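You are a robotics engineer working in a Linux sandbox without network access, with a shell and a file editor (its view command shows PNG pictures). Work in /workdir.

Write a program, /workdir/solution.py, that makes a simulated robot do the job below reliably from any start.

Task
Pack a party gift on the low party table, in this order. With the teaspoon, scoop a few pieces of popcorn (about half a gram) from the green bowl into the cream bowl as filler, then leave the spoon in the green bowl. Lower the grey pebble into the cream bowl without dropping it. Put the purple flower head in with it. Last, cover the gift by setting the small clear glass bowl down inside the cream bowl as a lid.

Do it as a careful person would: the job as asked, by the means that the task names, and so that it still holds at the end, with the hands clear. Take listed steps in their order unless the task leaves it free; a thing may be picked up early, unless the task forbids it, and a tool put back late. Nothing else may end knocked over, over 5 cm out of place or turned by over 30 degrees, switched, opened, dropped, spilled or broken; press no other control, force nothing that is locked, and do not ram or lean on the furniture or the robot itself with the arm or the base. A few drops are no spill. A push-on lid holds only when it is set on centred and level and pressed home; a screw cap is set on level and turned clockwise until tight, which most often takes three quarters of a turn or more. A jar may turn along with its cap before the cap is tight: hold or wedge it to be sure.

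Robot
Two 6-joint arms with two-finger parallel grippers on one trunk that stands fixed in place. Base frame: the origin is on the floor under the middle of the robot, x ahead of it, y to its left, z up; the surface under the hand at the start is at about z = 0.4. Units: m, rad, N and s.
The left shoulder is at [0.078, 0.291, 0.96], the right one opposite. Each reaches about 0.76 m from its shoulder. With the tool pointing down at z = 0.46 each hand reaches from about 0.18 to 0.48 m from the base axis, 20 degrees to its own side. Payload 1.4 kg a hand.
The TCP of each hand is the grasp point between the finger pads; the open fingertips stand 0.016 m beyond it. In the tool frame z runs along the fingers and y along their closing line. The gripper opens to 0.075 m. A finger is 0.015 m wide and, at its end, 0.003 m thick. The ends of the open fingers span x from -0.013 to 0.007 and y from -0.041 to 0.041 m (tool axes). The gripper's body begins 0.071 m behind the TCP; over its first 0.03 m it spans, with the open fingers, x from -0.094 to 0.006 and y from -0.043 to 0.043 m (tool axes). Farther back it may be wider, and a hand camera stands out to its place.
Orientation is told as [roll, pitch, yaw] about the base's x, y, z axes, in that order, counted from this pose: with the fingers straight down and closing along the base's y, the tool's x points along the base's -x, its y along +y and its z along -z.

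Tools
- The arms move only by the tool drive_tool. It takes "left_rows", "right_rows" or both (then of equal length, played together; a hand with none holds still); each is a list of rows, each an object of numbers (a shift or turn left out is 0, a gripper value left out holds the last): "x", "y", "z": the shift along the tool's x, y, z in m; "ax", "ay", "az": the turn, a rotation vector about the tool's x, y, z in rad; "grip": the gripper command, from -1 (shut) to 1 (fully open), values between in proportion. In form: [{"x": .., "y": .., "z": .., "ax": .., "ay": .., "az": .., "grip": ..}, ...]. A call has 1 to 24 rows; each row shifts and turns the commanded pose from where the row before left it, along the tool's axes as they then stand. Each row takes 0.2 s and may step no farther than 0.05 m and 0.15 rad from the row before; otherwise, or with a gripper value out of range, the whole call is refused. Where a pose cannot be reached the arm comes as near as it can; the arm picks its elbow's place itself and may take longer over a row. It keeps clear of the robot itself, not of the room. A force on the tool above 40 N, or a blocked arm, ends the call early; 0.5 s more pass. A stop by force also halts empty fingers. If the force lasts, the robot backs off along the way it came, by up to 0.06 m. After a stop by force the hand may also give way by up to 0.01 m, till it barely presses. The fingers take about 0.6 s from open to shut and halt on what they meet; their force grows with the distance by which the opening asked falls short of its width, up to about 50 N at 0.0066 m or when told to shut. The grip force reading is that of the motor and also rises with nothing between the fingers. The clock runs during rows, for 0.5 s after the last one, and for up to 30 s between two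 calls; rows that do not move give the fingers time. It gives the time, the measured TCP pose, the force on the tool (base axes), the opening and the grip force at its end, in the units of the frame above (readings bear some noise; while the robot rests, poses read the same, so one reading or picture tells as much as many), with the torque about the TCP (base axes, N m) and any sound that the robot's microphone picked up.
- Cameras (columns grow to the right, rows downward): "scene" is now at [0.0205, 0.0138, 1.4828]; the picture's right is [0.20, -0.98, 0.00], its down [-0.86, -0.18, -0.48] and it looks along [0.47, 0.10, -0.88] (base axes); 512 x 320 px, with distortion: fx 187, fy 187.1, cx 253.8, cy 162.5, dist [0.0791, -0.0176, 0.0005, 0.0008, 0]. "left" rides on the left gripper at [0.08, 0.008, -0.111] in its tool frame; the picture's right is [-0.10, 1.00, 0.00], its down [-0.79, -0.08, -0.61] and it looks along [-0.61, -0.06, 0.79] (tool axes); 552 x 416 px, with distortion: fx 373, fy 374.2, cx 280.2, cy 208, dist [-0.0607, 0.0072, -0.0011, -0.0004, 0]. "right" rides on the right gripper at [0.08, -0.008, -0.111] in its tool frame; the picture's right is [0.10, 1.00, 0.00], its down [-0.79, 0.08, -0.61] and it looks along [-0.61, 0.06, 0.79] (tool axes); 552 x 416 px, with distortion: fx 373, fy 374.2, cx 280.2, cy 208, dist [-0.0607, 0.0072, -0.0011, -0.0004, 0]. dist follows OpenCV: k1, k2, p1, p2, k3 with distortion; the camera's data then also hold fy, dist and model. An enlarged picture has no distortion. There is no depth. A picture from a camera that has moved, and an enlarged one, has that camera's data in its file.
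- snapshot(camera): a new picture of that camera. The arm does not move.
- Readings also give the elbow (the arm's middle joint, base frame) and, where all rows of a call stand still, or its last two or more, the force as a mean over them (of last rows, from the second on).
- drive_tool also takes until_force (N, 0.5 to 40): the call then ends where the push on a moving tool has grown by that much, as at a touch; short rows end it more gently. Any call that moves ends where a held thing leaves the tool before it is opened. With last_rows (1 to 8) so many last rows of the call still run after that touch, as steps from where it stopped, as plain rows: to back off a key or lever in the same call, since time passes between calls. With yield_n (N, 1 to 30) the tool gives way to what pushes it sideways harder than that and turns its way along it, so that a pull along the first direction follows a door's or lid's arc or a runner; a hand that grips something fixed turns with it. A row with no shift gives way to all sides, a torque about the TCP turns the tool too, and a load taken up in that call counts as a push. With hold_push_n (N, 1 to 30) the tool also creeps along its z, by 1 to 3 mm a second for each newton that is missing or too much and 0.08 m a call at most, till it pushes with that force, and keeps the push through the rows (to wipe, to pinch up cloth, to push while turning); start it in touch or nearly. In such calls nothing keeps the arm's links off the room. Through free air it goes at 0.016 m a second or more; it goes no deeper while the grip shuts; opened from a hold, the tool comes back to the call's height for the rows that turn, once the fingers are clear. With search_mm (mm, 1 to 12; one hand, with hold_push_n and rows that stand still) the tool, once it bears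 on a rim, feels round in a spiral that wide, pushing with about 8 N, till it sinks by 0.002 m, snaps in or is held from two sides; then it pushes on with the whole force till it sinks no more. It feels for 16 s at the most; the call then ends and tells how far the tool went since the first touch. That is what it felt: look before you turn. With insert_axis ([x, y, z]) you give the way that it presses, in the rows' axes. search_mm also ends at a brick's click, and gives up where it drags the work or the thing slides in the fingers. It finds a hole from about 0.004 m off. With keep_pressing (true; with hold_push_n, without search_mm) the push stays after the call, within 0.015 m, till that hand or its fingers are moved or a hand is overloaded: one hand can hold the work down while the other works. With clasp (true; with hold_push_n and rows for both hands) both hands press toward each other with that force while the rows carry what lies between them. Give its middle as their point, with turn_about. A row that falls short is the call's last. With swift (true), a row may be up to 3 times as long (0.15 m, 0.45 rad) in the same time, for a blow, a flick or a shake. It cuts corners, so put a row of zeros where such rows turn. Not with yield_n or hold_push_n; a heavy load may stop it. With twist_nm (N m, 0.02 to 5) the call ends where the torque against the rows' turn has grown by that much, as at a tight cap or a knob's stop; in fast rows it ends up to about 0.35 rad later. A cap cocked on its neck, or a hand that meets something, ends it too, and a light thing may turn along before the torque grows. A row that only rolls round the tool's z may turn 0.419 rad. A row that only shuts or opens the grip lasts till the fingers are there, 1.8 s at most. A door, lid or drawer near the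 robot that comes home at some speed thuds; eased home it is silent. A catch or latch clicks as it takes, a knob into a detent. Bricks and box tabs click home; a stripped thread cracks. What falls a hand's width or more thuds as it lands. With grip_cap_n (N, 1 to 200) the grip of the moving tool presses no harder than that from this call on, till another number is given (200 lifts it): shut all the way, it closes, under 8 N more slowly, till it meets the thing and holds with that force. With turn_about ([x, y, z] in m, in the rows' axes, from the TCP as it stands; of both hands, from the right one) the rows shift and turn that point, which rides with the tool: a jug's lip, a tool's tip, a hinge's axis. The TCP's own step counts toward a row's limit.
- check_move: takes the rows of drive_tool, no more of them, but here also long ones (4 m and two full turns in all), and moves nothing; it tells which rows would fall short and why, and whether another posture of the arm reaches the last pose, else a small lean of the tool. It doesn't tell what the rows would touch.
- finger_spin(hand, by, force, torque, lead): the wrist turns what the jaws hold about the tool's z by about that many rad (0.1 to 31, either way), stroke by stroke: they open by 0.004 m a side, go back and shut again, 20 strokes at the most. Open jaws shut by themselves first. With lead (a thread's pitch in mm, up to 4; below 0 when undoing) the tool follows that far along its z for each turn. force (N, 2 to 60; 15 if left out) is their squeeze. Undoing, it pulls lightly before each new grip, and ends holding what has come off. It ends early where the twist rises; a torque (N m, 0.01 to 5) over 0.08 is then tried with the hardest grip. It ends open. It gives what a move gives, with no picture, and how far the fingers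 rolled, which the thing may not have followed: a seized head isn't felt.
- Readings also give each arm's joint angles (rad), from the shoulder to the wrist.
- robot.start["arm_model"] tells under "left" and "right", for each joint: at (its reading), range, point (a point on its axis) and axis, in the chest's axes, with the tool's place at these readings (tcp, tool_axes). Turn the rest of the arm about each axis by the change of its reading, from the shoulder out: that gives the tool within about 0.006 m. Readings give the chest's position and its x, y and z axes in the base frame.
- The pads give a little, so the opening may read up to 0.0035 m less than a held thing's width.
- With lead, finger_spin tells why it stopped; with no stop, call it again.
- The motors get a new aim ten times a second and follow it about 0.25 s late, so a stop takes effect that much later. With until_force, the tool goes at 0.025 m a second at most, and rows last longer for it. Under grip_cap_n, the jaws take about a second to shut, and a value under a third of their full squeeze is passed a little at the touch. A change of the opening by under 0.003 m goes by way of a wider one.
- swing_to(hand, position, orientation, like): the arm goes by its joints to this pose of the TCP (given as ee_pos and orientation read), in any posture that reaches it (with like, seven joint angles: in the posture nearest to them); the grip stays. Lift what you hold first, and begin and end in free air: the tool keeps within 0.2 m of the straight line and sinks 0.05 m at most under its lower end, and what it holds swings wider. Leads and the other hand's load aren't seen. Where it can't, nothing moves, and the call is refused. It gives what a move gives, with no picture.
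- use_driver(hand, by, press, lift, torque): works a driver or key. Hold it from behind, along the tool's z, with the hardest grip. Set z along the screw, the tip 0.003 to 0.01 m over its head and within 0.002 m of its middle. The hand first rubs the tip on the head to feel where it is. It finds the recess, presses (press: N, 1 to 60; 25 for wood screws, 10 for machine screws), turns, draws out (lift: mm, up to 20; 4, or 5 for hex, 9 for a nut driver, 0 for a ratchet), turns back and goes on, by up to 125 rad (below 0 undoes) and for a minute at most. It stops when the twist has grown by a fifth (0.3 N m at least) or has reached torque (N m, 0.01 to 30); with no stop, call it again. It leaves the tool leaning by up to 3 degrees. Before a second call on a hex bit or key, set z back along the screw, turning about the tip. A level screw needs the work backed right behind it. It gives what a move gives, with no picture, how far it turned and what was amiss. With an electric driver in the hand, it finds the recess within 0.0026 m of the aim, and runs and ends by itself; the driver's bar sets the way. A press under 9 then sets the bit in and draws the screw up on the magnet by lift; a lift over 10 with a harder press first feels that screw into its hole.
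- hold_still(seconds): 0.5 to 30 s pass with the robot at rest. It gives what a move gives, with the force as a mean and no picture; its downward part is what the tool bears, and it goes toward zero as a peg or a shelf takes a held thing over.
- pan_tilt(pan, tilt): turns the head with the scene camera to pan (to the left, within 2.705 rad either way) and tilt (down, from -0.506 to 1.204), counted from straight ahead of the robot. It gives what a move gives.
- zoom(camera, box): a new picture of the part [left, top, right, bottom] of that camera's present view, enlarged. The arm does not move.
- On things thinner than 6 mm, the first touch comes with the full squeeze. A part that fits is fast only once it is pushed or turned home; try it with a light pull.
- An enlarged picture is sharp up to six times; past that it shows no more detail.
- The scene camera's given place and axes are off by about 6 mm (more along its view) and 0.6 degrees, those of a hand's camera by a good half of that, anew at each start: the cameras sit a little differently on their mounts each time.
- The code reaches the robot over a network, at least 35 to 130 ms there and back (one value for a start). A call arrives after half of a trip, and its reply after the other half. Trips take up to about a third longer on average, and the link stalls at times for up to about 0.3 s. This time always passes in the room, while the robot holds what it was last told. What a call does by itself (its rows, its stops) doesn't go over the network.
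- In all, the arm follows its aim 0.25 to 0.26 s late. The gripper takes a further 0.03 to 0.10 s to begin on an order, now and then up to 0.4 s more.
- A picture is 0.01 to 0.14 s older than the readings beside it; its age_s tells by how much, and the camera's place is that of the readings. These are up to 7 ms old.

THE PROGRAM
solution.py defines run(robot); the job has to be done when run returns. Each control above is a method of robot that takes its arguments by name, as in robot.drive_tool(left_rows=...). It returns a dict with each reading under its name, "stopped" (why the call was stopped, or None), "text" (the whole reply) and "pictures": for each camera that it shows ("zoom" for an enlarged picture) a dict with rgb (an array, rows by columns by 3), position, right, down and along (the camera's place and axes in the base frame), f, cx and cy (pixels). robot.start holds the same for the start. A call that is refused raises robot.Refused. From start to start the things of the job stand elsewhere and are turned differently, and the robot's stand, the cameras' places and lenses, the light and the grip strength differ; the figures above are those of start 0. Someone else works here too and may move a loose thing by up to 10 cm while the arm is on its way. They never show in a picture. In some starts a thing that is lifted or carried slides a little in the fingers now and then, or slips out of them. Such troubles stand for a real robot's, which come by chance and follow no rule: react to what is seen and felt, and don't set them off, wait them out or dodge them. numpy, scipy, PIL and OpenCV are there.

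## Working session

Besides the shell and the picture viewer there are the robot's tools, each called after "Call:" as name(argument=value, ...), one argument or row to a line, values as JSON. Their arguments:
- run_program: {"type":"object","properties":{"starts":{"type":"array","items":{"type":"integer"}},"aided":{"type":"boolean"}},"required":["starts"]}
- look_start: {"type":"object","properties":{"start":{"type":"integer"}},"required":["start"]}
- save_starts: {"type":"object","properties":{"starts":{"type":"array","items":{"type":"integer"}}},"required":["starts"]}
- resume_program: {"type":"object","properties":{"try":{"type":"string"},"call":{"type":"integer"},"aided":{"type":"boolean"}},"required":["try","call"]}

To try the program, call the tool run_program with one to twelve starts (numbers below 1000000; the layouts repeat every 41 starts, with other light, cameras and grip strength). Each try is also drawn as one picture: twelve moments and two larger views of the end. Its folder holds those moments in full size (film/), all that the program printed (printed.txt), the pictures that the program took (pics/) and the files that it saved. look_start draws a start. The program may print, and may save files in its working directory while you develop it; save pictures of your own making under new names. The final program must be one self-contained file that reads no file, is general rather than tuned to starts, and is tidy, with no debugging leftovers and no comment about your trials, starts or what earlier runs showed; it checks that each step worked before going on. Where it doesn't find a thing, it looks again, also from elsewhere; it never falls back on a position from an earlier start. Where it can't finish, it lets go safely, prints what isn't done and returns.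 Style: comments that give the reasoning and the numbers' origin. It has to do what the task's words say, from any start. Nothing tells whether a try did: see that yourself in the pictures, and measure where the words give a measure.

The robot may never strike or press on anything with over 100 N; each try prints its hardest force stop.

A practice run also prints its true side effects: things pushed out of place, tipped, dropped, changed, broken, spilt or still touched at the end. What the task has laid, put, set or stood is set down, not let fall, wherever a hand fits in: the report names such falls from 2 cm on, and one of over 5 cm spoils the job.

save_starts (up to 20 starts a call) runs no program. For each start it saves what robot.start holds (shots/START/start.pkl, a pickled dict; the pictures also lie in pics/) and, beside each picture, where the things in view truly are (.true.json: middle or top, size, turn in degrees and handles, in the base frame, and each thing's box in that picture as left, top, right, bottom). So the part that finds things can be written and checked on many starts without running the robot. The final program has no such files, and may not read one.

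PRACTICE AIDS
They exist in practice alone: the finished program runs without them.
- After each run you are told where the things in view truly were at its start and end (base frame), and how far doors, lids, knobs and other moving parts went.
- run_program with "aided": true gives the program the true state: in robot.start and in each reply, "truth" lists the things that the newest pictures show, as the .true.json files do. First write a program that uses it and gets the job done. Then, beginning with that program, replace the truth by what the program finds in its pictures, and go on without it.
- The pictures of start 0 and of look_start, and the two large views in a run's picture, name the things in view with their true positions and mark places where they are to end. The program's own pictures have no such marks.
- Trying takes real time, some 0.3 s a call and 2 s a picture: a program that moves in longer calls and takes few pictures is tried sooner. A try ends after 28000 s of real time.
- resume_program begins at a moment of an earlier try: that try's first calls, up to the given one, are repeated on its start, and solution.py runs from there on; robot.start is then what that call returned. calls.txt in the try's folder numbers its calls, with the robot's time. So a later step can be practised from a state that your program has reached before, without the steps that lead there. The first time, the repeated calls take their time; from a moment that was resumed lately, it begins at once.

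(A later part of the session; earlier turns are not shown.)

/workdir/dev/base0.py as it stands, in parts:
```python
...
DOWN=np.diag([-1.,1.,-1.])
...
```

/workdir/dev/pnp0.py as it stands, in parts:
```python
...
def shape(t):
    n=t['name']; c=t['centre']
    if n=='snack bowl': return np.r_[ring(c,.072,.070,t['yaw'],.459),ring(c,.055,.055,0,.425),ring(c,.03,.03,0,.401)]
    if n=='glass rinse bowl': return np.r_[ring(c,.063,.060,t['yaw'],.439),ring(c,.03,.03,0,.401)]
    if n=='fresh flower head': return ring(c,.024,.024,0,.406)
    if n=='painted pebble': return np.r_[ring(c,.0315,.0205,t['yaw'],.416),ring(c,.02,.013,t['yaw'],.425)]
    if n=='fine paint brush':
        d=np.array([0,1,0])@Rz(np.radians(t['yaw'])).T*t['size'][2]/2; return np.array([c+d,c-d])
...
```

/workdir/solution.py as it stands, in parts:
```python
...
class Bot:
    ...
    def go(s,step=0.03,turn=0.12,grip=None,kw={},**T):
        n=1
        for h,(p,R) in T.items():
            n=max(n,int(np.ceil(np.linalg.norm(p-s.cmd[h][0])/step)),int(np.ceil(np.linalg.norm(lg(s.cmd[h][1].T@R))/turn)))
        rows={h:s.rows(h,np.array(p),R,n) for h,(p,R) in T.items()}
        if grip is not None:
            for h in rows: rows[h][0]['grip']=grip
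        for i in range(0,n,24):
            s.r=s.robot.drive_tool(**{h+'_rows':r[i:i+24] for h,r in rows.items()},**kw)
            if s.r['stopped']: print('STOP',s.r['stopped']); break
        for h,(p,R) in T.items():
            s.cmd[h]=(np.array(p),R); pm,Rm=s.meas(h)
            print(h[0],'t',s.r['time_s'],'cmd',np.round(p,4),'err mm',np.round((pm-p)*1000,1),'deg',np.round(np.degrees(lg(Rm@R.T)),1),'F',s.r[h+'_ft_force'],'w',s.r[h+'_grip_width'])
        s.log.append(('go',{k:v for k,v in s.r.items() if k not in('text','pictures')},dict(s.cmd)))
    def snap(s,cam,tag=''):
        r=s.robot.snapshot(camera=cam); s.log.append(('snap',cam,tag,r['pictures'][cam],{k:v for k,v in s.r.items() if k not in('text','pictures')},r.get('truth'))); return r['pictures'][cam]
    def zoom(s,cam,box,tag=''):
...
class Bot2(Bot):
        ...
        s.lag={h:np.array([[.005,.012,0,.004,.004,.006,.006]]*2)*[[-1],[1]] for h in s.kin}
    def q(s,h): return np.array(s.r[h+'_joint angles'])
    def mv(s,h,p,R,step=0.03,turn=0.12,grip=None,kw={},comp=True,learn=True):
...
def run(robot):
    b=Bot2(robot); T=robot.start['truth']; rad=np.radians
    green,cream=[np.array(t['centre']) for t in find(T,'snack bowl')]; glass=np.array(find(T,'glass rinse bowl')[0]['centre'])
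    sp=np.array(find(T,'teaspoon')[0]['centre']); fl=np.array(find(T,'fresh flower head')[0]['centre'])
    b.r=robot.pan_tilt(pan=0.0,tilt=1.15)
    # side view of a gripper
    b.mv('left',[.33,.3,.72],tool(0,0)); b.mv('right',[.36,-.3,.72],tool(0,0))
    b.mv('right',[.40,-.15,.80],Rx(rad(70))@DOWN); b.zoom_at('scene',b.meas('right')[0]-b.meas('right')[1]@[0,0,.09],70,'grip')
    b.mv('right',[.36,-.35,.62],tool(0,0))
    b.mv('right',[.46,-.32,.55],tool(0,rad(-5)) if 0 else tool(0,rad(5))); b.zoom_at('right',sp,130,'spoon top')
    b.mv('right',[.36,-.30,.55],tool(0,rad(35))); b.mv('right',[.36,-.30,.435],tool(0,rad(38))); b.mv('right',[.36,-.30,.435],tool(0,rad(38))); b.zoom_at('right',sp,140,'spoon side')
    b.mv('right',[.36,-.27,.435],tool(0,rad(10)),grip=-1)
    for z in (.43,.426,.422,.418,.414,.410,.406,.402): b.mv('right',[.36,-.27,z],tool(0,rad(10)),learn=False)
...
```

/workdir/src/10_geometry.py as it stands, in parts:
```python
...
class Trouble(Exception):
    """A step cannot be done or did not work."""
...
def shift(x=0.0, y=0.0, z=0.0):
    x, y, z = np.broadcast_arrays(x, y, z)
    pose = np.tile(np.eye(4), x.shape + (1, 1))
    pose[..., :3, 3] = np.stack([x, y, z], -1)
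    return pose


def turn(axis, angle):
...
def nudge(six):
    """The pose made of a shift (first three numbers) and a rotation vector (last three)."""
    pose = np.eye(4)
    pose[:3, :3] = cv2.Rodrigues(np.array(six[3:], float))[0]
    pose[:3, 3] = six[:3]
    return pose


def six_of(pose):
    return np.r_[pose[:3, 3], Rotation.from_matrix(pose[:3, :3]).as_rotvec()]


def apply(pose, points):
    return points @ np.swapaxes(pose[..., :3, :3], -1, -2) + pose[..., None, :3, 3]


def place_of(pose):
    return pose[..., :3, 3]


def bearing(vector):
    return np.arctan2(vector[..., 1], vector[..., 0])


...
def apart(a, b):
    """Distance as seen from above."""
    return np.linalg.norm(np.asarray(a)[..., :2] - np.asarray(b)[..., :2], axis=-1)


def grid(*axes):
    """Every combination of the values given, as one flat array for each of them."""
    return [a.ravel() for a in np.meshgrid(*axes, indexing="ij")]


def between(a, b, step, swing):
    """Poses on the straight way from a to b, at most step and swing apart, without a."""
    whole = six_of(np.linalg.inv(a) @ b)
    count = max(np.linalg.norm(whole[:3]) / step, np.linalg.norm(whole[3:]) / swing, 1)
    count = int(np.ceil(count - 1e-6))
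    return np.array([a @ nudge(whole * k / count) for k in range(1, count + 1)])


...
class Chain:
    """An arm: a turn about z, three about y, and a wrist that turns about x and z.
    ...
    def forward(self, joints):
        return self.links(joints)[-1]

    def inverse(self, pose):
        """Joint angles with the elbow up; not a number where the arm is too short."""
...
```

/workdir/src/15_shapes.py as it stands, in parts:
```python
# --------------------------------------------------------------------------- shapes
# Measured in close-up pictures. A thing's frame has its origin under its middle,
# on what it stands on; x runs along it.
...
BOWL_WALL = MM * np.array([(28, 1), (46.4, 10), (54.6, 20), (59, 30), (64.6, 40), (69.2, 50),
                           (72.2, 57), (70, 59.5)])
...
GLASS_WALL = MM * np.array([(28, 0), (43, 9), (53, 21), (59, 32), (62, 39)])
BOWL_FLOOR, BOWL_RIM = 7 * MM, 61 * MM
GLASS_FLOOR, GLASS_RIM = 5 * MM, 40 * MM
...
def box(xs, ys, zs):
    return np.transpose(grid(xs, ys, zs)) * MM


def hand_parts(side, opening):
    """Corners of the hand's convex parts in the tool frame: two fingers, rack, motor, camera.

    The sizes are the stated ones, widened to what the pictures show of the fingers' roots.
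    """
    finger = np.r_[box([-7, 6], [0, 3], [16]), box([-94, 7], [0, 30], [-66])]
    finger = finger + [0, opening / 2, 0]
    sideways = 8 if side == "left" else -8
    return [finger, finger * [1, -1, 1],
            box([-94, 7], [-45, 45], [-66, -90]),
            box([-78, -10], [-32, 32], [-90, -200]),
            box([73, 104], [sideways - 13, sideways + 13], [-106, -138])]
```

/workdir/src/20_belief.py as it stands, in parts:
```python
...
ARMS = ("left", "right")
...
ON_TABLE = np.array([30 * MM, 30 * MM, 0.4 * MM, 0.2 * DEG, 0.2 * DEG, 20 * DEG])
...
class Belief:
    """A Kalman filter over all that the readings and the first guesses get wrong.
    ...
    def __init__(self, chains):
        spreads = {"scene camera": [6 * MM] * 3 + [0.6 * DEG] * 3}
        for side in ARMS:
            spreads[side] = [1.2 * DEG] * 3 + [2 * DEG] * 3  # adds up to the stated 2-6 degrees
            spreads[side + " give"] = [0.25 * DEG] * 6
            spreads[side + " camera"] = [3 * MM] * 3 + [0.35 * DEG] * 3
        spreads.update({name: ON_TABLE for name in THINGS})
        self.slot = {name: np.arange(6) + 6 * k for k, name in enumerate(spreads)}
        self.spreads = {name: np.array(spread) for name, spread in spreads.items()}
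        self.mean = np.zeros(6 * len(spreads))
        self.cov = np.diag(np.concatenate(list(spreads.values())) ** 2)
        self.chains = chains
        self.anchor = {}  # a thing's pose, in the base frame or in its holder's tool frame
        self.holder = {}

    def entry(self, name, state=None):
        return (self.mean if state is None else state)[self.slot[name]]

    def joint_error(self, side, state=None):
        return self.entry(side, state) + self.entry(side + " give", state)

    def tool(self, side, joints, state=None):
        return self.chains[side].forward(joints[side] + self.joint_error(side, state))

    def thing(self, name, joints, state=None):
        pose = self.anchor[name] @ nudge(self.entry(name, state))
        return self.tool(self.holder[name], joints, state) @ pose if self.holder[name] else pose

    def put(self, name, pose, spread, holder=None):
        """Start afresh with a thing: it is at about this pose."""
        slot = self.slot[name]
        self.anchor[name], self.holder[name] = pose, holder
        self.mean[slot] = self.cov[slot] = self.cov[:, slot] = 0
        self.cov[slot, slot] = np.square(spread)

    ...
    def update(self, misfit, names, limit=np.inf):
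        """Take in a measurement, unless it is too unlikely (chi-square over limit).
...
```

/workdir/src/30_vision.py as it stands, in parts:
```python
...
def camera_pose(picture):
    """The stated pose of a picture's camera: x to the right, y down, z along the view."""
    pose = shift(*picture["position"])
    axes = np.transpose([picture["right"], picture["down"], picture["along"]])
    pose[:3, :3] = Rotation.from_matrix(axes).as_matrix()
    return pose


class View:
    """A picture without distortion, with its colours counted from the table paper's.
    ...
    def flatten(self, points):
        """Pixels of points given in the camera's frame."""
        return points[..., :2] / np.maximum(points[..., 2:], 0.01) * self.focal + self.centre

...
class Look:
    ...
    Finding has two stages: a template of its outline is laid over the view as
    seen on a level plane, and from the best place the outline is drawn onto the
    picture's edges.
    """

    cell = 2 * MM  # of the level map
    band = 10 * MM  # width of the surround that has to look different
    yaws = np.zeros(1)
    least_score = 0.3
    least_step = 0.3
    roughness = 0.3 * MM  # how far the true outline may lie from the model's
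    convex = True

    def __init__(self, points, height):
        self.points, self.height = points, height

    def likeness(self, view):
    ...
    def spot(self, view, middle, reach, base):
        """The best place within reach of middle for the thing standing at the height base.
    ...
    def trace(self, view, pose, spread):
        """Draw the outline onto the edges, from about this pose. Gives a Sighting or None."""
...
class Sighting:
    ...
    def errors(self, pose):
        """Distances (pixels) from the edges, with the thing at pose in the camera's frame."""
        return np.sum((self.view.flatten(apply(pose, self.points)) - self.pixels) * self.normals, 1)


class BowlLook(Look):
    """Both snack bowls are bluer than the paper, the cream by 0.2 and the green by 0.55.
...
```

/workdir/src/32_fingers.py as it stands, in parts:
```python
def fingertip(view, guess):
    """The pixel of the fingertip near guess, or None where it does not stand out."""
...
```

```bash
cd /workdir && python3 - <<'E'
s=open('src/20_belief.py').read()
s=s.replace('''{"scene camera": [6 * MM] * 3 + [0.6 * DEG] * 3}''','''{"scene camera": [6 * MM, 6 * MM, 10 * MM] + [0.6 * DEG] * 3}''')
s=s.replace('''[3 * MM] * 3 + [0.35 * DEG] * 3''','''[3.5 * MM, 3.5 * MM, 6 * MM] + [0.35 * DEG] * 3''')
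open('src/20_belief.py','w').write(s)
s=open('src/15_shapes.py').read()
s+='''FINGERTIP = np.array([4.7, 2.1, 15]) * MM  # what the camera sees as a tip, from the finger's face


def skin(corners, spacing):
    """Points over the surface of a six-sided part, given its corners in grid order."""
    corners = corners.reshape(2, 2, 2, 3)
    counts = [int(np.linalg.norm(np.diff(corners, axis=k), axis=-1).max() / spacing) + 2
              for k in range(3)]
    shares = np.transpose(grid(*[np.linspace(0, 1, count) for count in counts]))
    shares = shares[np.any(shares % 1 == 0, axis=1)]
    u, v, w = (np.c_[1 - share, share] for share in shares.T)
    return np.einsum("ni,nj,nk,ijkc->nc", u, v, w, corners)


class Vessel:
    """Distances to a round bowl, looked up in a table of its cross-section (1 mm cells)."""

    def __init__(self, wall, floor):
        outer = np.r_[[[0, 0]], wall]
        inner = np.c_[wall[:, 0] - 4 * MM, np.maximum(wall[:, 1] + 1 * MM, floor)]
        solid = np.zeros((200, 200), np.uint8)
        cv2.fillPoly(solid, [np.int32(np.r_[outer, inner[::-1], [[0, floor]]] / MM + 0.5)], 1)
        self.table = MM * (cv2.distanceTransform(1 - solid, cv2.DIST_L2, 5)
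                           - cv2.distanceTransform(solid, cv2.DIST_L2, 5))

    def distance(self, points, foot):
        cells = [np.clip(length / MM + 0.5, 0, 199).astype(int)
                 for length in (points[..., Z] - foot[Z], apart(points, foot))]
        return self.table[cells[0], cells[1]]


VESSELS = {"green bowl": Vessel(BOWL_WALL, BOWL_FLOOR), "cream bowl": Vessel(BOWL_WALL, BOWL_FLOOR),
           "glass bowl": Vessel(GLASS_WALL, GLASS_FLOOR)}


'''
s=s.replace('''np.r_[box([-7, 6], [0, 3], [16]), box([-94, 7], [0, 30], [-66])]''','''np.r_[box([-7, 6], [0, 3], [16]), box([-94, 7], [0, 30], [-66])]''')
open('src/15_shapes.py','w').write(s)
E
cat > src/40_motion.py <<'E'
# --------------------------------------------------------------------------- moving

# How far friction leaves each joint behind its command (rad), from the readings of slow moves.
LAG = np.array([0.004, 0.012, 0.0035, 0.004, 0.005, 0.005])
WIDEST = 75 * MM


class Halted(Trouble):
    """The robot ended a move early: it met something, or what it held has left the fingers."""


class Hand:
    """Moves one arm so that its tool truly gets to a pose.

    Two errors are made up for. The belief tells what the readings get wrong.
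    Friction acts like play: a joint stops LAG short of its command, so every
    command leads by that much in the way that the joint is turning.
    """

    def __init__(self, world, side):
        self.world, self.side, self.chain = world, side, world.chains[side]
        self.aim = self.command = self.joints
        self.way = self.run = np.zeros(6)  # each joint's last direction, and how far it went so

    @property
    def joints(self):
        return self.world.joints[self.side]

    @property
    def opening(self):
        return self.world.openings[self.side]

    @property
    def force(self):
        return np.array(self.world.reading[self.side + "_ft_force"])

    def pose(self):
        return self.world.belief.tool(self.side, self.world.joints)

    def posture(self, pose):
        """The readings at which the tool has this pose."""
        return self.chain.inverse(pose) - self.world.belief.joint_error(self.side)

    def reserve(self, pose):
        """How far (rad) the posture for a pose is from the nearest limit; below 0 if beyond."""
        posture = self.posture(pose)
        low, high = self.chain.low + LAG, self.chain.high - LAG
        # The elbow keeps away from being straight, and the wrist from folding the
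        # camera against the forearm.
        low = np.maximum(low, [-np.inf, 0, 0.42, -1.0, -np.inf, -np.inf])
        return np.nan_to_num(np.minimum(posture - low, high - posture).min(-1), nan=-1)

    def play(self, postures, touching=False, **options):
        """Go through postures, one each 0.2 s. In touch, the unmade part of a move is kept."""
        if not np.all(np.isfinite(postures)):
            raise Trouble("a pose is out of reach")
        rows = []
        for posture in np.clip(postures, self.chain.low + LAG, self.chain.high - LAG):
            change = posture - self.aim
            moves = abs(change) > 0.001  # the readings' last digit
            way = np.where(moves, np.sign(change), self.way)
            self.run = self.run * (way == self.way) + abs(change) * moves
            self.aim, self.way = np.where(moves, posture, self.aim), way
            command = np.where(moves, posture + way * LAG, self.command)
            before, after = self.chain.forward(np.array([self.command, command]))
            for pose in between(before, after, 0.049, 0.148):  # the limits of a row
                step = map(float, six_of(np.linalg.inv(before) @ pose))
                rows.append(dict(zip(("x", "y", "z", "ax", "ay", "az"), step)))
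                before = pose
            self.command = command
        for first in range(0, len(rows), 24):
            stopped = self.drive(rows[first:first + 24], **options)
            if stopped:
                self.aim = self.command = self.joints
                self.run = np.zeros(6)
                raise Halted(f"the {self.side} arm was stopped: {stopped}")
        if not touching:
            # A joint that followed is at the edge of its play, whatever the sums say.
            followed = self.run - (self.aim - self.joints) * self.way > 0.0015
            lead = np.where(followed, self.way * LAG, np.clip(self.command - self.joints, -LAG, LAG))
            self.aim, self.command, self.run = self.joints, self.joints + lead, np.zeros(6)

    def drive(self, rows, **options):
        return self.world.call("drive_tool", **{self.side + "_rows": rows}, **options)["stopped"]

    def follow(self, poses, step=25 * MM, swing=6 * DEG, touching=False):
        """Go along straight lines through these poses, at most step and swing in 0.2 s."""
        way = [self.chain.forward(self.aim + self.world.belief.joint_error(self.side))]
        for pose in poses:
            way.extend(between(way[-1], pose, step, swing))
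        self.play(self.posture(np.array(way[1:])), touching)

    def move(self, pose, **pace):
        self.follow([pose], **pace)

    def settle(self, pose, within=1 * MM):
        """Take out what a move has left over; a turn counts at 10 cm from the tool."""
        for _ in range(3):
            error = six_of(np.linalg.inv(self.pose()) @ pose)
            if np.linalg.norm(error * [1, 1, 1, 0.1, 0.1, 0.1]) < within:
                return
            self.move(pose)

    def travel(self, pose, over=TABLE + 0.1, step=35 * MM, swing=8 * DEG):
        """Rise to the height over, swing across by the joints, and come down to pose.

        Between two postures that the arm can take it can take all, which does not hold
        for a straight line near the edge of its reach.
        """
        here = self.pose()
        ends = [shift(z=max(over - end[Z, 3], 0)) @ end for end in (here, pose)]
        corners = self.posture(np.array([here, *ends, pose]))
        postures = []
        for a, b in zip(corners, corners[1:]):
            if np.all(np.isfinite(b - a)) and abs(b - a).max() < 0.002:
                continue
            fine = np.linspace(a, b, 201)
            poses = self.chain.forward(fine)
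            length = np.linalg.norm(np.diff(place_of(poses), axis=0), axis=1).sum()
            count = np.nan_to_num(max(length / step, np.linalg.norm(b - a) / swing / 1.3))
            postures.extend(np.linspace(a, b, int(count) + 2)[1:])
        self.play(np.array(postures or [corners[-1]]))

    def feel_down(self, farthest, step=1.5 * MM):
        """Sink in small steps until something bears the hand; tells whether it did.

        Friction hides a light touch from the force reading, but it shows in how far
        the tool stays behind its aim: 2 mm of that is about 4 N.
        """
        start = self.pose()
        for depth in np.arange(step, farthest + step, step):
            self.move(shift(z=-depth) @ start, touching=True)
            if self.pose()[Z, 3] - (start[Z, 3] - depth) > 2 * MM:
                return True
        return False

    def grip(self, opening, force=200):
        """Open or shut the fingers to this width, pressing with that force at most."""
        grip = float(np.clip(2 * opening / WIDEST - 1, -1, 1))
        self.drive([{"grip": grip}], grip_cap_n=force)
        return self.opening


E
cat > src/50_world.py <<'E'
# --------------------------------------------------------------------------- the world

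CAMERA_DOUBT = np.array([20 * MM] * 3 + [4 * DEG] * 3)  # of a thing's pose in a camera's frame


class World:
    """The robot, its two hands, and what is known of the things on the table."""

    def __init__(self, robot):
        self.robot = robot
        self.chains = {side: Chain(robot.start, side) for side in ARMS}
        self.belief = Belief(self.chains)
        self.joints = None
        self.read(robot.start)
        self.hands = {side: Hand(self, side) for side in ARMS}
        self.lenses = dict(robot.start["pictures"])
        self.mounts = {side: np.linalg.inv(self.chains[side].forward(self.joints[side]))
                       @ camera_pose(self.lenses[side]) for side in ARMS}

    def read(self, reading):
        joints = {side: np.array(reading[side + "_joint angles"])[JOINTS] for side in ARMS}
        for side in ARMS if self.joints else ():
            self.belief.travel(side, np.linalg.norm(joints[side] - self.joints[side]))
        self.reading, self.joints = reading, joints
        self.openings = {side: reading[side + "_grip_width"] for side in ARMS}

    def call(self, control, **arguments):
        reply = getattr(self.robot, control)(**arguments)
        if "left_joint angles" in reply:
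            self.read(reply)
        return reply

    def where(self, name):
        return self.belief.thing(name, self.joints)

    def place(self, name):
        return place_of(self.where(name))

    def turn_head(self, pan, tilt):
        self.call("pan_tilt", pan=pan, tilt=tilt)
        picture = self.call("snapshot", camera="scene")["pictures"]["scene"]
        self.mounts["scene"] = camera_pose(picture)

    def view(self, camera, point=None, size=None):
        """A new view; with point, enlarged to show about size (m) from top to bottom there."""
        if point is None:
            picture = self.call("snapshot", camera=camera)["pictures"][camera]
        else:
            lens, pose = self.lenses[camera], self.mounts[camera]
            if camera in ARMS:
                pose = self.hands[camera].pose() @ pose
            point = apply(np.linalg.inv(pose), np.array([point]))[0]
            ray = point[:2] / point[Z]
            ray = ray * np.polyval([lens["dist"][1], lens["dist"][0], 1], ray @ ray)
            whole = np.array(lens["rgb"].shape[1::-1])
            half = whole / 2 * np.clip(size * lens["f"] / point[Z] / whole[1], 1 / 6, 1)
            middle = np.clip(ray * lens["f"] + [lens["cx"], lens["cy"]], half, whole - half)
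            frame = [float(edge) for edge in (*middle - half, *middle + half)]
            picture = self.call("zoom", camera=camera, box=frame)["pictures"]["zoom"]
        return View(picture, camera, self.mounts[camera], self.joints, self.openings, self.belief)

    def learn(self, name, sighting):
        """Take a sighting into the belief, unless it does not fit what is known."""
        view, belief = sighting.view, self.belief

        def misfit(state):
            pose = np.linalg.inv(view.pose(state)) @ belief.thing(name, view.joints, state)
            return sighting.errors(pose) / sighting.noise

        arms = [side for side in ARMS if side in (view.camera, belief.holder[name])]
        entries = [name, view.camera + " camera"] + arms + [side + " give" for side in arms]
        return belief.update(misfit, entries, limit=50)

    def see(self, view, name, middle=None, reach=0.13):
        """Find a thing that stands on the table, near middle or where it was; tells whether.

        The reach covers the 10 cm by which someone else may have moved it.
        """
        look, known = LOOKS[name], name in self.belief.anchor
        pose, score = look.spot(view, self.place(name) if middle is None else middle, reach, TABLE)
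        if score < look.least_score:
            return False
        starts = [pose]
        if known and apart(place_of(pose), self.place(name)) < 30 * MM:
            starts.append(self.where(name))
        sightings = [look.trace(view, start, CAMERA_DOUBT) for start in starts]
        sighting = max(filter(None, sightings), key=lambda s: s.share, default=None)
        if sighting is None or sighting.share < look.least_share:
            return False
        if known and self.learn(name, sighting):
            return True
        yaw = bearing(sighting.pose[:3, X])
        self.belief.put(name, shift(*sighting.pose[:2, 3], TABLE) @ turn(Z, yaw), ON_TABLE)
        return self.learn(name, sighting)

    def find_fingers(self, views):
        """The fingertips' places in a hand's pictures tell how its camera sits on it."""
        view = views[0]
        half = view.openings[view.camera] / 2
        for sign in (-1, 1):
            tip = (FINGERTIP + [0, half, 0]) * [1, sign, 1]

            def pixel(state, tip=tip):
                mount = view.mount @ nudge(self.belief.entry(view.camera + " camera", state))
                return view.flatten(apply(np.linalg.inv(mount), tip[None]))[0]

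            found = [fingertip(v, pixel(None)) for v in views]
            found = [p for p in found if p is not None]
            if found:
                seen = np.median(found, axis=0)
                self.belief.update(lambda state: pixel(state) - seen, [view.camera + " camera"], 20)

    def room(self, points, ignore=()):
        """The least distance of each set of points from the bowls."""
        room = np.ones(points.shape[:-2])
        for name, vessel in VESSELS.items():
            if name in self.belief.anchor and name not in ignore:
                room = np.minimum(room, vessel.distance(points, self.place(name)).min(-1))
        return room


E
cat > src/35_looks.py <<'E'
LOOKS = {"green bowl": BowlLook(green=True), "cream bowl": BowlLook(green=False)}


E
sed -i 's/    least_score = 0.3/    least_score = 0.3\n    least_share = 0.75  # of the outline in view that has to lie on edges/' src/30_vision.py
cat > dev/debug.py <<'E'
# ---- practice only: logging
import pickle, time, traceback
np.set_printoptions(precision=1, suppress=True, linewidth=200)
_LOG = open('log.txt', 'w'); _REC = []; _W = [None]
def say(*a):
    print('%6.1f' % (_W[0].reading['time_s'] if _W[0] else 0), *a, file=_LOG, flush=True)
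def true_poses(truth):
    out={}; B=[t for t in truth if t['name']=='snack bowl']
    names={'teaspoon':'spoon','painted pebble':'pebble','fresh flower head':'flower','glass rinse bowl':'glass bowl'}
    for t in truth:
        n=names.get(t['name'])
        if t['name']=='snack bowl' and len(B)==2: n='green bowl' if t['centre'][1]==min(b['centre'][1] for b in B) else 'cream bowl'
        if n: out[n]=shift(t['centre'][0],t['centre'][1],t['foot_top_z'][0])@turn(Z,t['yaw']*DEG)
    return out
_init = World.__init__
def _i(self, robot):
    _init(self, robot); _W[0] = self; self.truth = robot.start.get('truth'); self.tag = ''; self.npic = 0
World.__init__ = _i
_call = World.call
def _c(self, control, **a):
    r = _call(self, control, **a); b = self.belief
    if r.get('pictures'):
        self.truth = r.get('truth'); self.npic += 1
        _REC.append(dict(cam=a['camera'], pic=list(r['pictures'].values())[0], joints=self.joints, openings=self.openings, truth=self.truth, tag=self.tag, t=self.reading['time_s'],
                         mean=b.mean.copy(), cov=b.cov.astype('f4'), anchor=dict(b.anchor), holder=dict(b.holder), mounts=dict(self.mounts)))
        say('PIC', len(_REC) - 1, a['camera'], self.tag)
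    odd = [k for k in r if ' ' in k and not k.endswith(('joint angles', 'mean force')) and k not in ('chest position', 'chest axes', 'head pan, tilt')]
    if odd or r.get('stopped'): say('ODD', control, r.get('stopped'), {k: r[k] for k in odd})
    return r
World.call = _c
_play = Hand.play
def _p(self, postures, touching=False, **o):
    try: _play(self, postures, touching, **o)
    finally:
        want = self.chain.forward(np.array(postures[-1])); got = self.chain.forward(self.joints)
        say(self.side[0], 'T' if touching else ' ', 'n%d' % len(postures), 'at', place_of(self.pose()) * 1e3, 'err', (place_of(got) - place_of(want)) * 1e3, 'dq', np.round((self.joints - postures[-1]) * 1e3).astype(int), 'F', self.force, 'w %.1f' % (self.opening * 1e3))
Hand.play = _p
_grip = Hand.grip
def _g(self, opening, force=200):
    w = _grip(self, opening, force); say(self.side[0], 'grip %.0f cap %s -> %.1f' % (opening * 1e3, force, w * 1e3), self.world.reading[self.side + '_gripper_force']); return w
Hand.grip = _g
_learn = World.learn
def _l(self, name, s):
    v = s.view; before = np.linalg.inv(v.pose()) @ self.belief.thing(name, v.joints)
    ok = _learn(self, name, s); after = np.linalg.inv(v.pose()) @ self.belief.thing(name, v.joints); d = six_of(np.linalg.inv(before) @ after)
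    say('  learn', name, 'ok' if ok else 'REJ', 'shown %.2f share %.2f' % (s.shown, s.share), 'd', d[:3] * 1e3, d[3:] / DEG, '->', self.place(name) * 1e3, '%.0f' % (bearing(self.where(name)[:3, 0]) / DEG))
    return ok
World.learn = _l
_run = run
def run(robot):
    try: _run(robot)
    except Exception:
        say(traceback.format_exc()); print(traceback.format_exc()[-600:])
    finally: pickle.dump((robot.start, _REC), open('log.pkl', 'wb'))
E
cat > dev/build.sh <<'E'
#!/bin/bash
# build.sh [experiment.py] : joins the parts with the practice logging
cd /workdir; cat src/[0-9]*.py $1 dev/debug.py > solution.py; python3 -m py_compile solution.py && wc -l solution.py
E
chmod +x dev/build.sh
```

```text
(no output)
```

```bash
cd /workdir && cat > dev/common.py <<'E'
def aimed(azimuth, lean, spin=0.0):
    return turn(Z, azimuth) @ turn(Y, -np.asarray(lean)) @ turn(Z, spin) @ DOWN
def outward(hand, p): return bearing(np.asarray(p) - hand.chain.base)
def vantage(hand, point, distance, side=0.0, row=-0.27, least=0.0):
    az, lean, d = grid(outward(hand, point) + side + np.arange(-20, 21, 10) * DEG, np.arange(least/DEG, 46, 5) * DEG, distance * np.array([1, 1.15, 1.3, 1.5]))
    R = aimed(az, lean); m = hand.world.mounts[hand.side]
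    rel = (R @ m @ shift(0 * d, row * d, d))[:, :3, 3]; P = np.asarray(point) - rel
    T = shift(*P.T) @ R
    cost = lean + 3 * d + 0.3 * abs(az - outward(hand, point) - side) + 9 * (hand.reserve(T) < 0.03) + 9 * (P[:, 2] < 0.485)
    return T[cost.argmin()]
def park(w, side):
    s = 1 if side == 'left' else -1
    w.hands[side].travel(shift(0.33, s * 0.46, 0.70) @ aimed(s * 0.5, 0.0), over=0.6)
def setup(robot, sides):
    w = World(robot)
    for s in ARMS: park(w, s)
    w.turn_head(0.0, 1.15)
    w.tag = 'survey'; v = w.view('scene', [.46, -0.02, .42], .55); TP = true_poses(w.truth)
    for n, T in TP.items(): w.belief.put(n, T, ON_TABLE * [.02, .02, 1, 1, 1, .03])
    for y in (-.2, .15):
        v = w.view('scene', [.46, y, .42], .36)
        for n in ('green bowl', 'cream bowl'): w.see(v, n)
    for s in sides:
        h = w.hands[s]; V = []; n0 = 'green bowl' if s == 'right' else 'cream bowl'; sg = 1 if s == 'right' else -1
        for d, sd, least in ((.33, 0, 0), (.28, sg * .5, 0), (.25, -sg * .3, 25 * DEG)):
            h.travel(vantage(h, w.place(n0) + [0, 0, .05], d, sd, least=least)); V.append(w.view(s))
            for n in ('green bowl', 'cream bowl'): w.see(V[-1], n)
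        w.find_fingers(V); say(s, w.belief.entry(s) / DEG, w.belief.entry(s + ' camera')[:3] * 1e3)
        if len(sides) > 1 and s == sides[0]: park(w, s)
    return w
def tip_at(point, R, tip=(0.006, 0, 0.016)): return shift(*point) @ R @ shift(*-np.array(tip))
def truth_of(w, name):
    t = [t for t in w.truth if t['name'] == name]; return t and (np.array(t[0]['centre']) * 1e3, t[0]['yaw'], t[0]['tilt'])
E
cat > dev/exp3.py <<'E'
def run(robot):
    w = setup(robot, ['left']); h = w.hands['left']; F = 'fresh flower head'
    f = w.place('flower'); az = outward(h, f); e = np.array([np.cos(az), np.sin(az), 0]); n = np.array([-e[1], e[0], 0]); up = np.array([0, 0, 1.])
    w.tag = 'flower'; h.travel(vantage(h, f, .22)); w.view('left')
    lean = next(l for l in np.arange(15, 45, 2) * DEG if h.reserve(tip_at(f + .02 * e, aimed(az, l))) > 0.01); R = aimed(az, lean); say('lean', lean / DEG)
    h.grip(0, 10)
    def probe(p, top=.018):
        h.travel(tip_at(p + (top + .012) * up, R), over=.44); h.settle(tip_at(p + (top + .012) * up, R)); h.move(tip_at(p + top * up, R), step=.006)
        ok = h.feel_down(top + .008); tip = apply(h.pose(), np.array([[.006, 0, .016]]))[0]; say('PROBE', ok, (tip - f) @ e * 1e3, (tip - f) @ n * 1e3, (tip[2] - .4) * 1e3)
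    def lift(): h.move(shift(z=.03) @ h.pose()); w.view('left'); say(truth_of(w, F))
    probe(f - .045 * e, .008); lift()
    for d in (-.003, -.015, -.026):
        probe(f + d * e); lift()
    f = truth_of(w, F)[0] / 1e3 * [1, 1, 0] + .4 * up
    probe(f - .018 * e); P = h.chain.forward(h.aim + w.belief.joint_error('left'))
    h.move(shift(*-.03 * e) @ P, step=.004, touching=True); lift()
    h.grip(.075); w.view('left'); say(truth_of(w, F)); f = truth_of(w, F)[0] / 1e3 * [1, 1, 0] + .4 * up
    h.travel(tip_at(f + .03 * up - .004 * e, R), over=.44); h.move(tip_at(f + .002 * up - .004 * e, R), step=.008); h.settle(tip_at(f + .002 * up - .004 * e, R))
    h.grip(0, 4); w.view('left'); say(truth_of(w, F)); lift(); h.move(shift(z=-.028) @ h.pose(), step=.008); h.grip(.075); lift()
    # pebble
    p = w.place('pebble') + [0, 0, .0115]; w.tag = 'pebble'
    for d in (.3, .2): h.travel(vantage(h, p, d)); v = w.view('left'); w.see(v, 'cream bowl')
    h.grip(.056); R = aimed(0, 28 * DEG); G = shift(*p + [0, 0, .004]) @ R
    h.travel(G @ shift(z=-.07)); w.view('left'); h.move(G, step=.01); h.settle(G); h.grip(0, 15); w.view('left'); say(truth_of(w, 'painted pebble'))
    h.move(shift(z=.08) @ h.pose()); w.view('left'); say(truth_of(w, 'painted pebble'))
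    c = w.place('cream bowl'); G = shift(*c + [0, 0, .007 + .0155 + .012]) @ aimed(outward(h, c), 28 * DEG); say('reserve', h.reserve(G))
    h.travel(shift(z=.06) @ G); v = w.view('left'); w.see(v, 'cream bowl'); h.move(shift(z=.01) @ G, step=.012); h.settle(shift(z=.01) @ G); h.move(G, step=.005); h.feel_down(.025)
    h.grip(.055); h.move(h.pose() @ shift(z=-.07)); w.view('left'); say(truth_of(w, 'painted pebble'))
    # glass
    g = w.place('glass bowl'); w.tag = 'glass'; h.grip(.075)
    for d in (.3, .22): h.travel(vantage(h, g, d)); w.view('left')
    az = outward(h, g); e = np.array([np.cos(az), np.sin(az), 0]); h.grip(.028)
    G = tip_at(g - .054 * e + .025 * up, aimed(az, 28 * DEG, -90 * DEG), (0, 0, .016)); say('reserve', h.reserve(G))
    h.travel(G @ shift(z=-.05)); w.view('left'); h.move(G, step=.008); h.settle(G); h.grip(0, 25); w.view('left'); say(truth_of(w, 'glass rinse bowl'))
    held = np.linalg.inv(h.pose()) @ shift(*g)
    h.move(shift(z=.08) @ h.pose(), step=.012); w.view('left'); say(truth_of(w, 'glass rinse bowl'))
    G = shift(*c + [0, 0, .04]) @ turn(Z, outward(h, c) - az) @ np.linalg.inv(held); say('reserve', h.reserve(G))
    h.travel(shift(z=.04) @ G, step=.02); w.view('left'); w.view('scene', c, .25); say(truth_of(w, 'glass rinse bowl')); h.move(shift(z=.01) @ G, step=.008); h.settle(shift(z=.01) @ G); h.move(G, step=.005); h.feel_down(.025)
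    w.view('scene', c, .25); say(truth_of(w, 'glass rinse bowl'))
    h.grip(.012); h.move(h.pose() @ shift(z=-.06), step=.01); h.grip(.075); h.travel(vantage(h, c + .04 * up, .25)); w.view('left'); park(w, 'left'); w.view('scene', c, .25)
E
dev/build.sh "dev/common.py dev/exp3.py"
```

```text
1004 solution.py
```

Call:
run_program(
  starts=[0,7],
  aided=true,
)

```text
start 0: the program ran to its end; ended at 177 s after 189 calls; force stops 0; side effects: none; picture: runs/007_start0/film.png
truly, at the start (base frame, m): teaspoon middle [0.565, -0.366, 0.407], turned -56.0 degrees; snack bowl middle [0.381, -0.201, 0.431], turned -22.0 degrees; snack bowl middle [0.445, -0.019, 0.431], turned 3.0 degrees; painted pebble middle [0.491, 0.139, 0.416], turned 180.0 degrees; fresh flower head middle [0.463, 0.27, 0.406], turned -59.0 degrees; glass rinse bowl middle [0.49, 0.14, 0.42], turned 180.0 degrees; fine paint brush middle [0.363, 0.169, 0.403], turned -1.0 degrees; fine paint brush middle [0.371, 0.171, 0.403], turned -1.0 degrees; fine paint brush middle [0.378, 0.173, 0.403], turned 0.0 degrees; fine paint brush middle [0.385, 0.175, 0.403], turned 0.0 degrees; fine paint brush middle [0.392, 0.177, 0.403], turned 0.0 degrees; fine paint brush middle [0.356, 0.177, 0.403], turned -1.0 degrees; fine paint brush middle [0.349, 0.175, 0.403], turned -1.0 degrees; flameless candle middle [0.723, -0.166, 0.473], turned -30.0 degrees; candle switch middle [0.709, -0.192, 0.424], slid to 0.009 (shut 0.0, open 0.009); flip lid middle [0.81, -0.208, 0.548], turned to -0.0 degrees (shut 0.0, open 150.0)
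truly, at the end (base frame, m): teaspoon middle [0.565, -0.366, 0.407], turned -56.0 degrees; snack bowl middle [0.381, -0.201, 0.431], turned -22.0 degrees; snack bowl middle [0.445, -0.019, 0.431], turned 4.0 degrees; fresh flower head middle [0.451, 0.268, 0.406], turned -60.0 degrees; glass rinse bowl middle [0.447, -0.025, 0.447], turned 160.0 degrees; fine paint brush middle [0.356, 0.177, 0.403], turned -1.0 degrees; fine paint brush middle [0.349, 0.175, 0.403], turned -1.0 degrees; fine paint brush middle [0.392, 0.177, 0.403], turned 0.0 degrees; fine paint brush middle [0.385, 0.175, 0.403], turned 0.0 degrees; fine paint brush middle [0.378, 0.173, 0.403], turned 0.0 degrees; fine paint brush middle [0.371, 0.171, 0.403], turned -1.0 degrees; fine paint brush middle [0.363, 0.169, 0.403], turned -1.0 degrees
truly, parts that move: candle switch slides from 0 (shut) to 9 (open) mm: 9 at the start, 9 to 9 on the way, 9 at the end; flip lid turns from 0 (shut) to 150 (open) degrees: -0 at the start, -0 to -0 on the way, -0 at the end; flip lid turns from 0 (shut) to 150 (open) degrees: -0 at the start, -0 to -0 on the way, -0 at the end; flip lid turns from 0 (shut) to 150 (open) degrees: -0 at the start, -0 to -0 on the way, -0 at the end; flip lid turns from 0 (shut) to 150 (open) degrees: -0 at the start, -0 to -0 on the way, -0 at the end; flip lid turns from 0 (shut) to 150 (open) degrees: -0 at the start, -0 to -0 on the way, -0 at the end

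start 7: the program ran to its end; ended at 199 s after 198 calls; force stops 0; side effects: none; picture: runs/007_start7/film.png
truly, at the start (base frame, m): teaspoon middle [0.405, -0.359, 0.407], turned 104.0 degrees; snack bowl middle [0.466, -0.14, 0.431], turned 179.0 degrees; snack bowl middle [0.368, 0.029, 0.431], turned 176.0 degrees; painted pebble middle [0.492, 0.189, 0.416], turned 180.0 degrees; fresh flower head middle [0.456, 0.326, 0.406], turned -168.0 degrees; glass rinse bowl middle [0.49, 0.19, 0.42], turned 180.0 degrees; fine paint brush middle [0.392, 0.227, 0.403], turned 0.0 degrees; fine paint brush middle [0.385, 0.225, 0.403], turned 0.0 degrees; fine paint brush middle [0.378, 0.223, 0.403], turned 0.0 degrees; fine paint brush middle [0.371, 0.221, 0.403], turned -1.0 degrees; fine paint brush middle [0.363, 0.219, 0.403], turned -1.0 degrees; fine paint brush middle [0.356, 0.227, 0.403], turned -1.0 degrees; fine paint brush middle [0.349, 0.225, 0.403], turned -1.0 degrees; glass goblet middle [0.688, 0.049, 0.49], turned 100.0 degrees; large clay pot middle [0.767, 0.193, 0.476], turned 33.0 degrees; flameless candle middle [0.723, -0.116, 0.473], turned -30.0 degrees
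truly, at the end (base frame, m): teaspoon middle [0.405, -0.359, 0.407], turned 104.0 degrees; snack bowl middle [0.466, -0.14, 0.431], turned 179.0 degrees; snack bowl middle [0.368, 0.029, 0.431], turned 176.0 degrees; fresh flower head middle [0.448, 0.325, 0.406], turned -168.0 degrees; glass rinse bowl middle [0.371, 0.031, 0.447], turned 156.0 degrees; fine paint brush middle [0.356, 0.227, 0.403], turned -1.0 degrees; fine paint brush middle [0.349, 0.225, 0.403], turned -1.0 degrees; fine paint brush middle [0.392, 0.227, 0.403], turned 0.0 degrees; fine paint brush middle [0.385, 0.225, 0.403], turned 0.0 degrees; fine paint brush middle [0.378, 0.223, 0.403], turned 0.0 degrees; fine paint brush middle [0.371, 0.221, 0.403], turned -1.0 degrees; fine paint brush middle [0.363, 0.219, 0.403], turned -1.0 degrees
truly, parts that move: candle switch slides from 0 (shut) to 9 (open) mm: 9 at the start, 9 to 9 on the way, 9 at the end
```

```bash
cd /workdir && cut -c1-150 runs/007_start0/log.txt | sed 's/  */ /g' | awk 'NR<62'
```

```text
 2.8 ODD drive_tool None {"left joints allow a turn about the tool's z of": [2.094, -2.094]}
 2.8 l n11 at [330.7 460.2 698.7] err [ 0.7 0.2 -1.3] dq [-1 6 -5 -1 -4 -2] F [ 2. -0.3 0.1] w 75.1
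 4.7 ODD drive_tool None {"right joints allow a turn about the tool's z of": [2.094, -2.094]}
 4.7 r n7 at [ 329. -461. 700.3] err [-1. -1. 0.3] dq [-1 -1 0 2 5 0] F [ 3.7 -3.1 -3.3] w 75.1
 5.9 PIC 0 scene 
 5.9 PIC 1 scene survey
 5.9 ODD zoom None {'3.58 times; it has an f, cx and cy of its own': ''}
 5.9 PIC 2 scene survey
 5.9 ODD zoom None {'5.46 times; it has an f, cx and cy of its own': ''}
 5.9 learn green bowl REJ shown 1.00 share 1.00 d [-0. 0. 0.] [ 0. -0. 0.] -> [ 381. -201. 400.] -22
 5.9 learn green bowl ok shown 1.00 share 1.00 d [-0.5 -0.2 -5.7] [ 0.2 0.1 -1.2] -> [ 381. -196.2 400. ] -2
 5.9 learn cream bowl ok shown 1.00 share 1.00 d [1.1 4.3 2.8] [ 0.3 -0.2 -0.2] -> [445. -19. 400.] 3
 5.9 PIC 3 scene survey
 5.9 ODD zoom None {'5.47 times; it has an f, cx and cy of its own': ''}
 5.9 learn cream bowl ok shown 1.00 share 1.00 d [-0.2 0. 0.4] [ 0.1 -0. -0.1] -> [445. -19. 400.] 3
 10.0 ODD drive_tool None {"left joints allow a turn about the tool's z of": [2.094, -2.094]}
 10.0 l n15 at [408. 18.8 654.3] err [-1.6 0.1 -1. ] dq [ 3 6 -6 8 5 8] F [-5.6 5.1 2.5] w 75.1
 10.0 PIC 4 left survey
 10.0 learn green bowl ok shown 0.71 share 0.97 d [-12.1 -0.2 5.3] [ 0.1 -0.5 1.5] -> [ 380.2 -200.2 400. ] 0
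 10.0 learn cream bowl ok shown 1.00 share 1.00 d [ 8.5 -7.1 -3.6] [-0.6 -0.4 -2.7] -> [445. -19. 400.1] 3
 11.9 ODD drive_tool None {"left joints allow a turn about the tool's z of": [1.396, -2.618]}
 11.9 l n5 at [439.2 13.2 608.7] err [1.6 1.5 1.1] dq [ -3 3 -10 9 2 -6] F [-9.5 8.7 5. ] w 75.1
 11.9 PIC 5 left survey
 11.9 learn green bowl ok shown 0.41 share 1.00 d [-0.5 -3.9 0.6] [-0.5 -0.2 0.8] -> [ 379.7 -200. 399.8] 3
 11.9 learn cream bowl ok shown 1.00 share 1.00 d [ 0.2 -0.5 -0.4] [-0. 0. -0.1] -> [445. -19. 400.2] 3
 15.1 ODD drive_tool None {"left joints allow a turn about the tool's z of": [2.443, -1.745]}
 15.1 l n11 at [378.5 8.7 557.1] err [-0.9 -2. -1.5] dq [ 3 5 0 -11 -4 5] F [ 3.9 -2.9 -6.2] w 75.1
 15.1 PIC 6 left survey
 15.1 learn cream bowl ok shown 0.99 share 1.00 d [ 3.1 -2. 3.1] [ 0.1 -0.4 -0.3] -> [445. -19. 400.2] 3
 15.1 left [-0.8 1. -0.7 0.8 -0.1 4.5] [-1.9 0.6 -3.9]
 17.9 ODD drive_tool None {"left joints allow a turn about the tool's z of": [1.92, -2.094]}
 17.9 l n9 at [455.4 272. 500.7] err [-1.1 -0. -0.1] dq [ 1 3 -5 8 1 -1] F [-6.4 0.4 7. ] w 75.1
 17.9 PIC 7 left flower
 17.9 lean 14.999999999999998
 23.1 ODD drive_tool None {"left joints allow a turn about the tool's z of": [1.92, -2.094]}
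 23.1 l grip 0 cap 10 -> 0.0 0.1
 24.9 ODD drive_tool None {"left joints allow a turn about the tool's z of": [2.094, -2.094]}
 24.9 l n6 at [423.1 272.2 438.2] err [ 3. -1. 1.1] dq [ 2 -2 -6 4 1 6] F [-0.2 0. 1.9] w 0.0
 25.7 ODD drive_tool None {"left joints allow a turn about the tool's z of": [1.92, -2.269]}
 25.7 l n1 at [419. 274.3 436.6] err [-0.8 1.1 -0.4] dq [-2 1 2 -2 0 -5] F [ 1.1 -0.5 0.7] w 0.0
 26.4 ODD drive_tool None {"left joints allow a turn about the tool's z of": [2.094, -2.094]}
 26.4 l n1 at [418.8 271.3 436.6] err [-1. -1.9 -0.4] dq [ 4 1 2 -2 -4 -1] F [-1.2 1.3 2.4] w 0.0
 27.2 ODD drive_tool None {"left joints allow a turn about the tool's z of": [2.094, -2.094]}
 27.2 l n1 at [419. 274.6 436.6] err [-0.7 1.4 -0.4] dq [-3 1 2 -2 1 -1] F [-1.5 -0.5 3.2] w 0.0
 28.1 ODD drive_tool None {"left joints allow a turn about the tool's z of": [2.094, -2.094]}
 28.1 l n2 at [419.4 272. 425. ] err [-0.4 -1.2 -0.1] dq [ 0 0 0 1 -7 4] F [-1.2 0.5 1.9] w 0.0
 29.0 ODD drive_tool None {"left joints allow a turn about the tool's z of": [2.094, -2.094]}
 29.0 l T n1 at [418.9 271.5 422.7] err [-0.5 -0.5 -0.8] dq [ 2 3 -4 3 1 0] F [-1.1 0.8 3.7] w 0.0
 29.7 ODD drive_tool None {"left joints allow a turn about the tool's z of": [2.094, -2.094]}
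 29.7 l T n1 at [418.7 271.5 421.4] err [-0.7 -0.5 -0.6] dq [ 2 2 -1 2 1 0] F [-0.7 0.2 3.6] w 0.0
 30.5 ODD drive_tool None {"left joints allow a turn about the tool's z of": [2.094, -2.094]}
 30.5 l T n1 at [419.3 271.4 419.8] err [-0.1 -0.6 -0.7] dq [ 2 3 -3 0 1 0] F [-2.4 0. 2.9] w 0.0
 31.2 ODD drive_tool None {"left joints allow a turn about the tool's z of": [2.094, -2.094]}
 31.2 l T n1 at [419.6 271.4 418.2] err [ 0.3 -0.6 -0.8] dq [ 2 4 -6 2 1 0] F [-2.2 0.4 3.4] w 0.0
 32.0 ODD drive_tool None {"left joints allow a turn about the tool's z of": [2.094, -2.094]}
 32.0 l T n1 at [419.4 271.4 417.1] err [ 0. -0.6 -0.3] dq [ 2 2 -2 1 1 0] F [-3.3 0.2 5.7] w 0.0
 32.8 ODD drive_tool None {"left joints allow a turn about the tool's z of": [2.094, -2.094]}
 32.8 l T n1 at [420.1 271.4 416. ] err [ 0.7 -0.6 0. ] dq [ 2 0 -2 -1 1 0] F [-2.1 1. 4. ] w 0.0
 33.5 ODD drive_tool None {"left joints allow a turn about the tool's z of": [2.094, -2.094]}
 33.5 l T n1 at [418.6 271.5 413.6] err [-0.7 -0.5 -0.9] dq [ 2 3 -2 0 1 0] F [-3.8 0. 7.1] w 0.0
 34.3 ODD drive_tool None {"left joints allow a turn about the tool's z of": [2.094, -2.094]}
```

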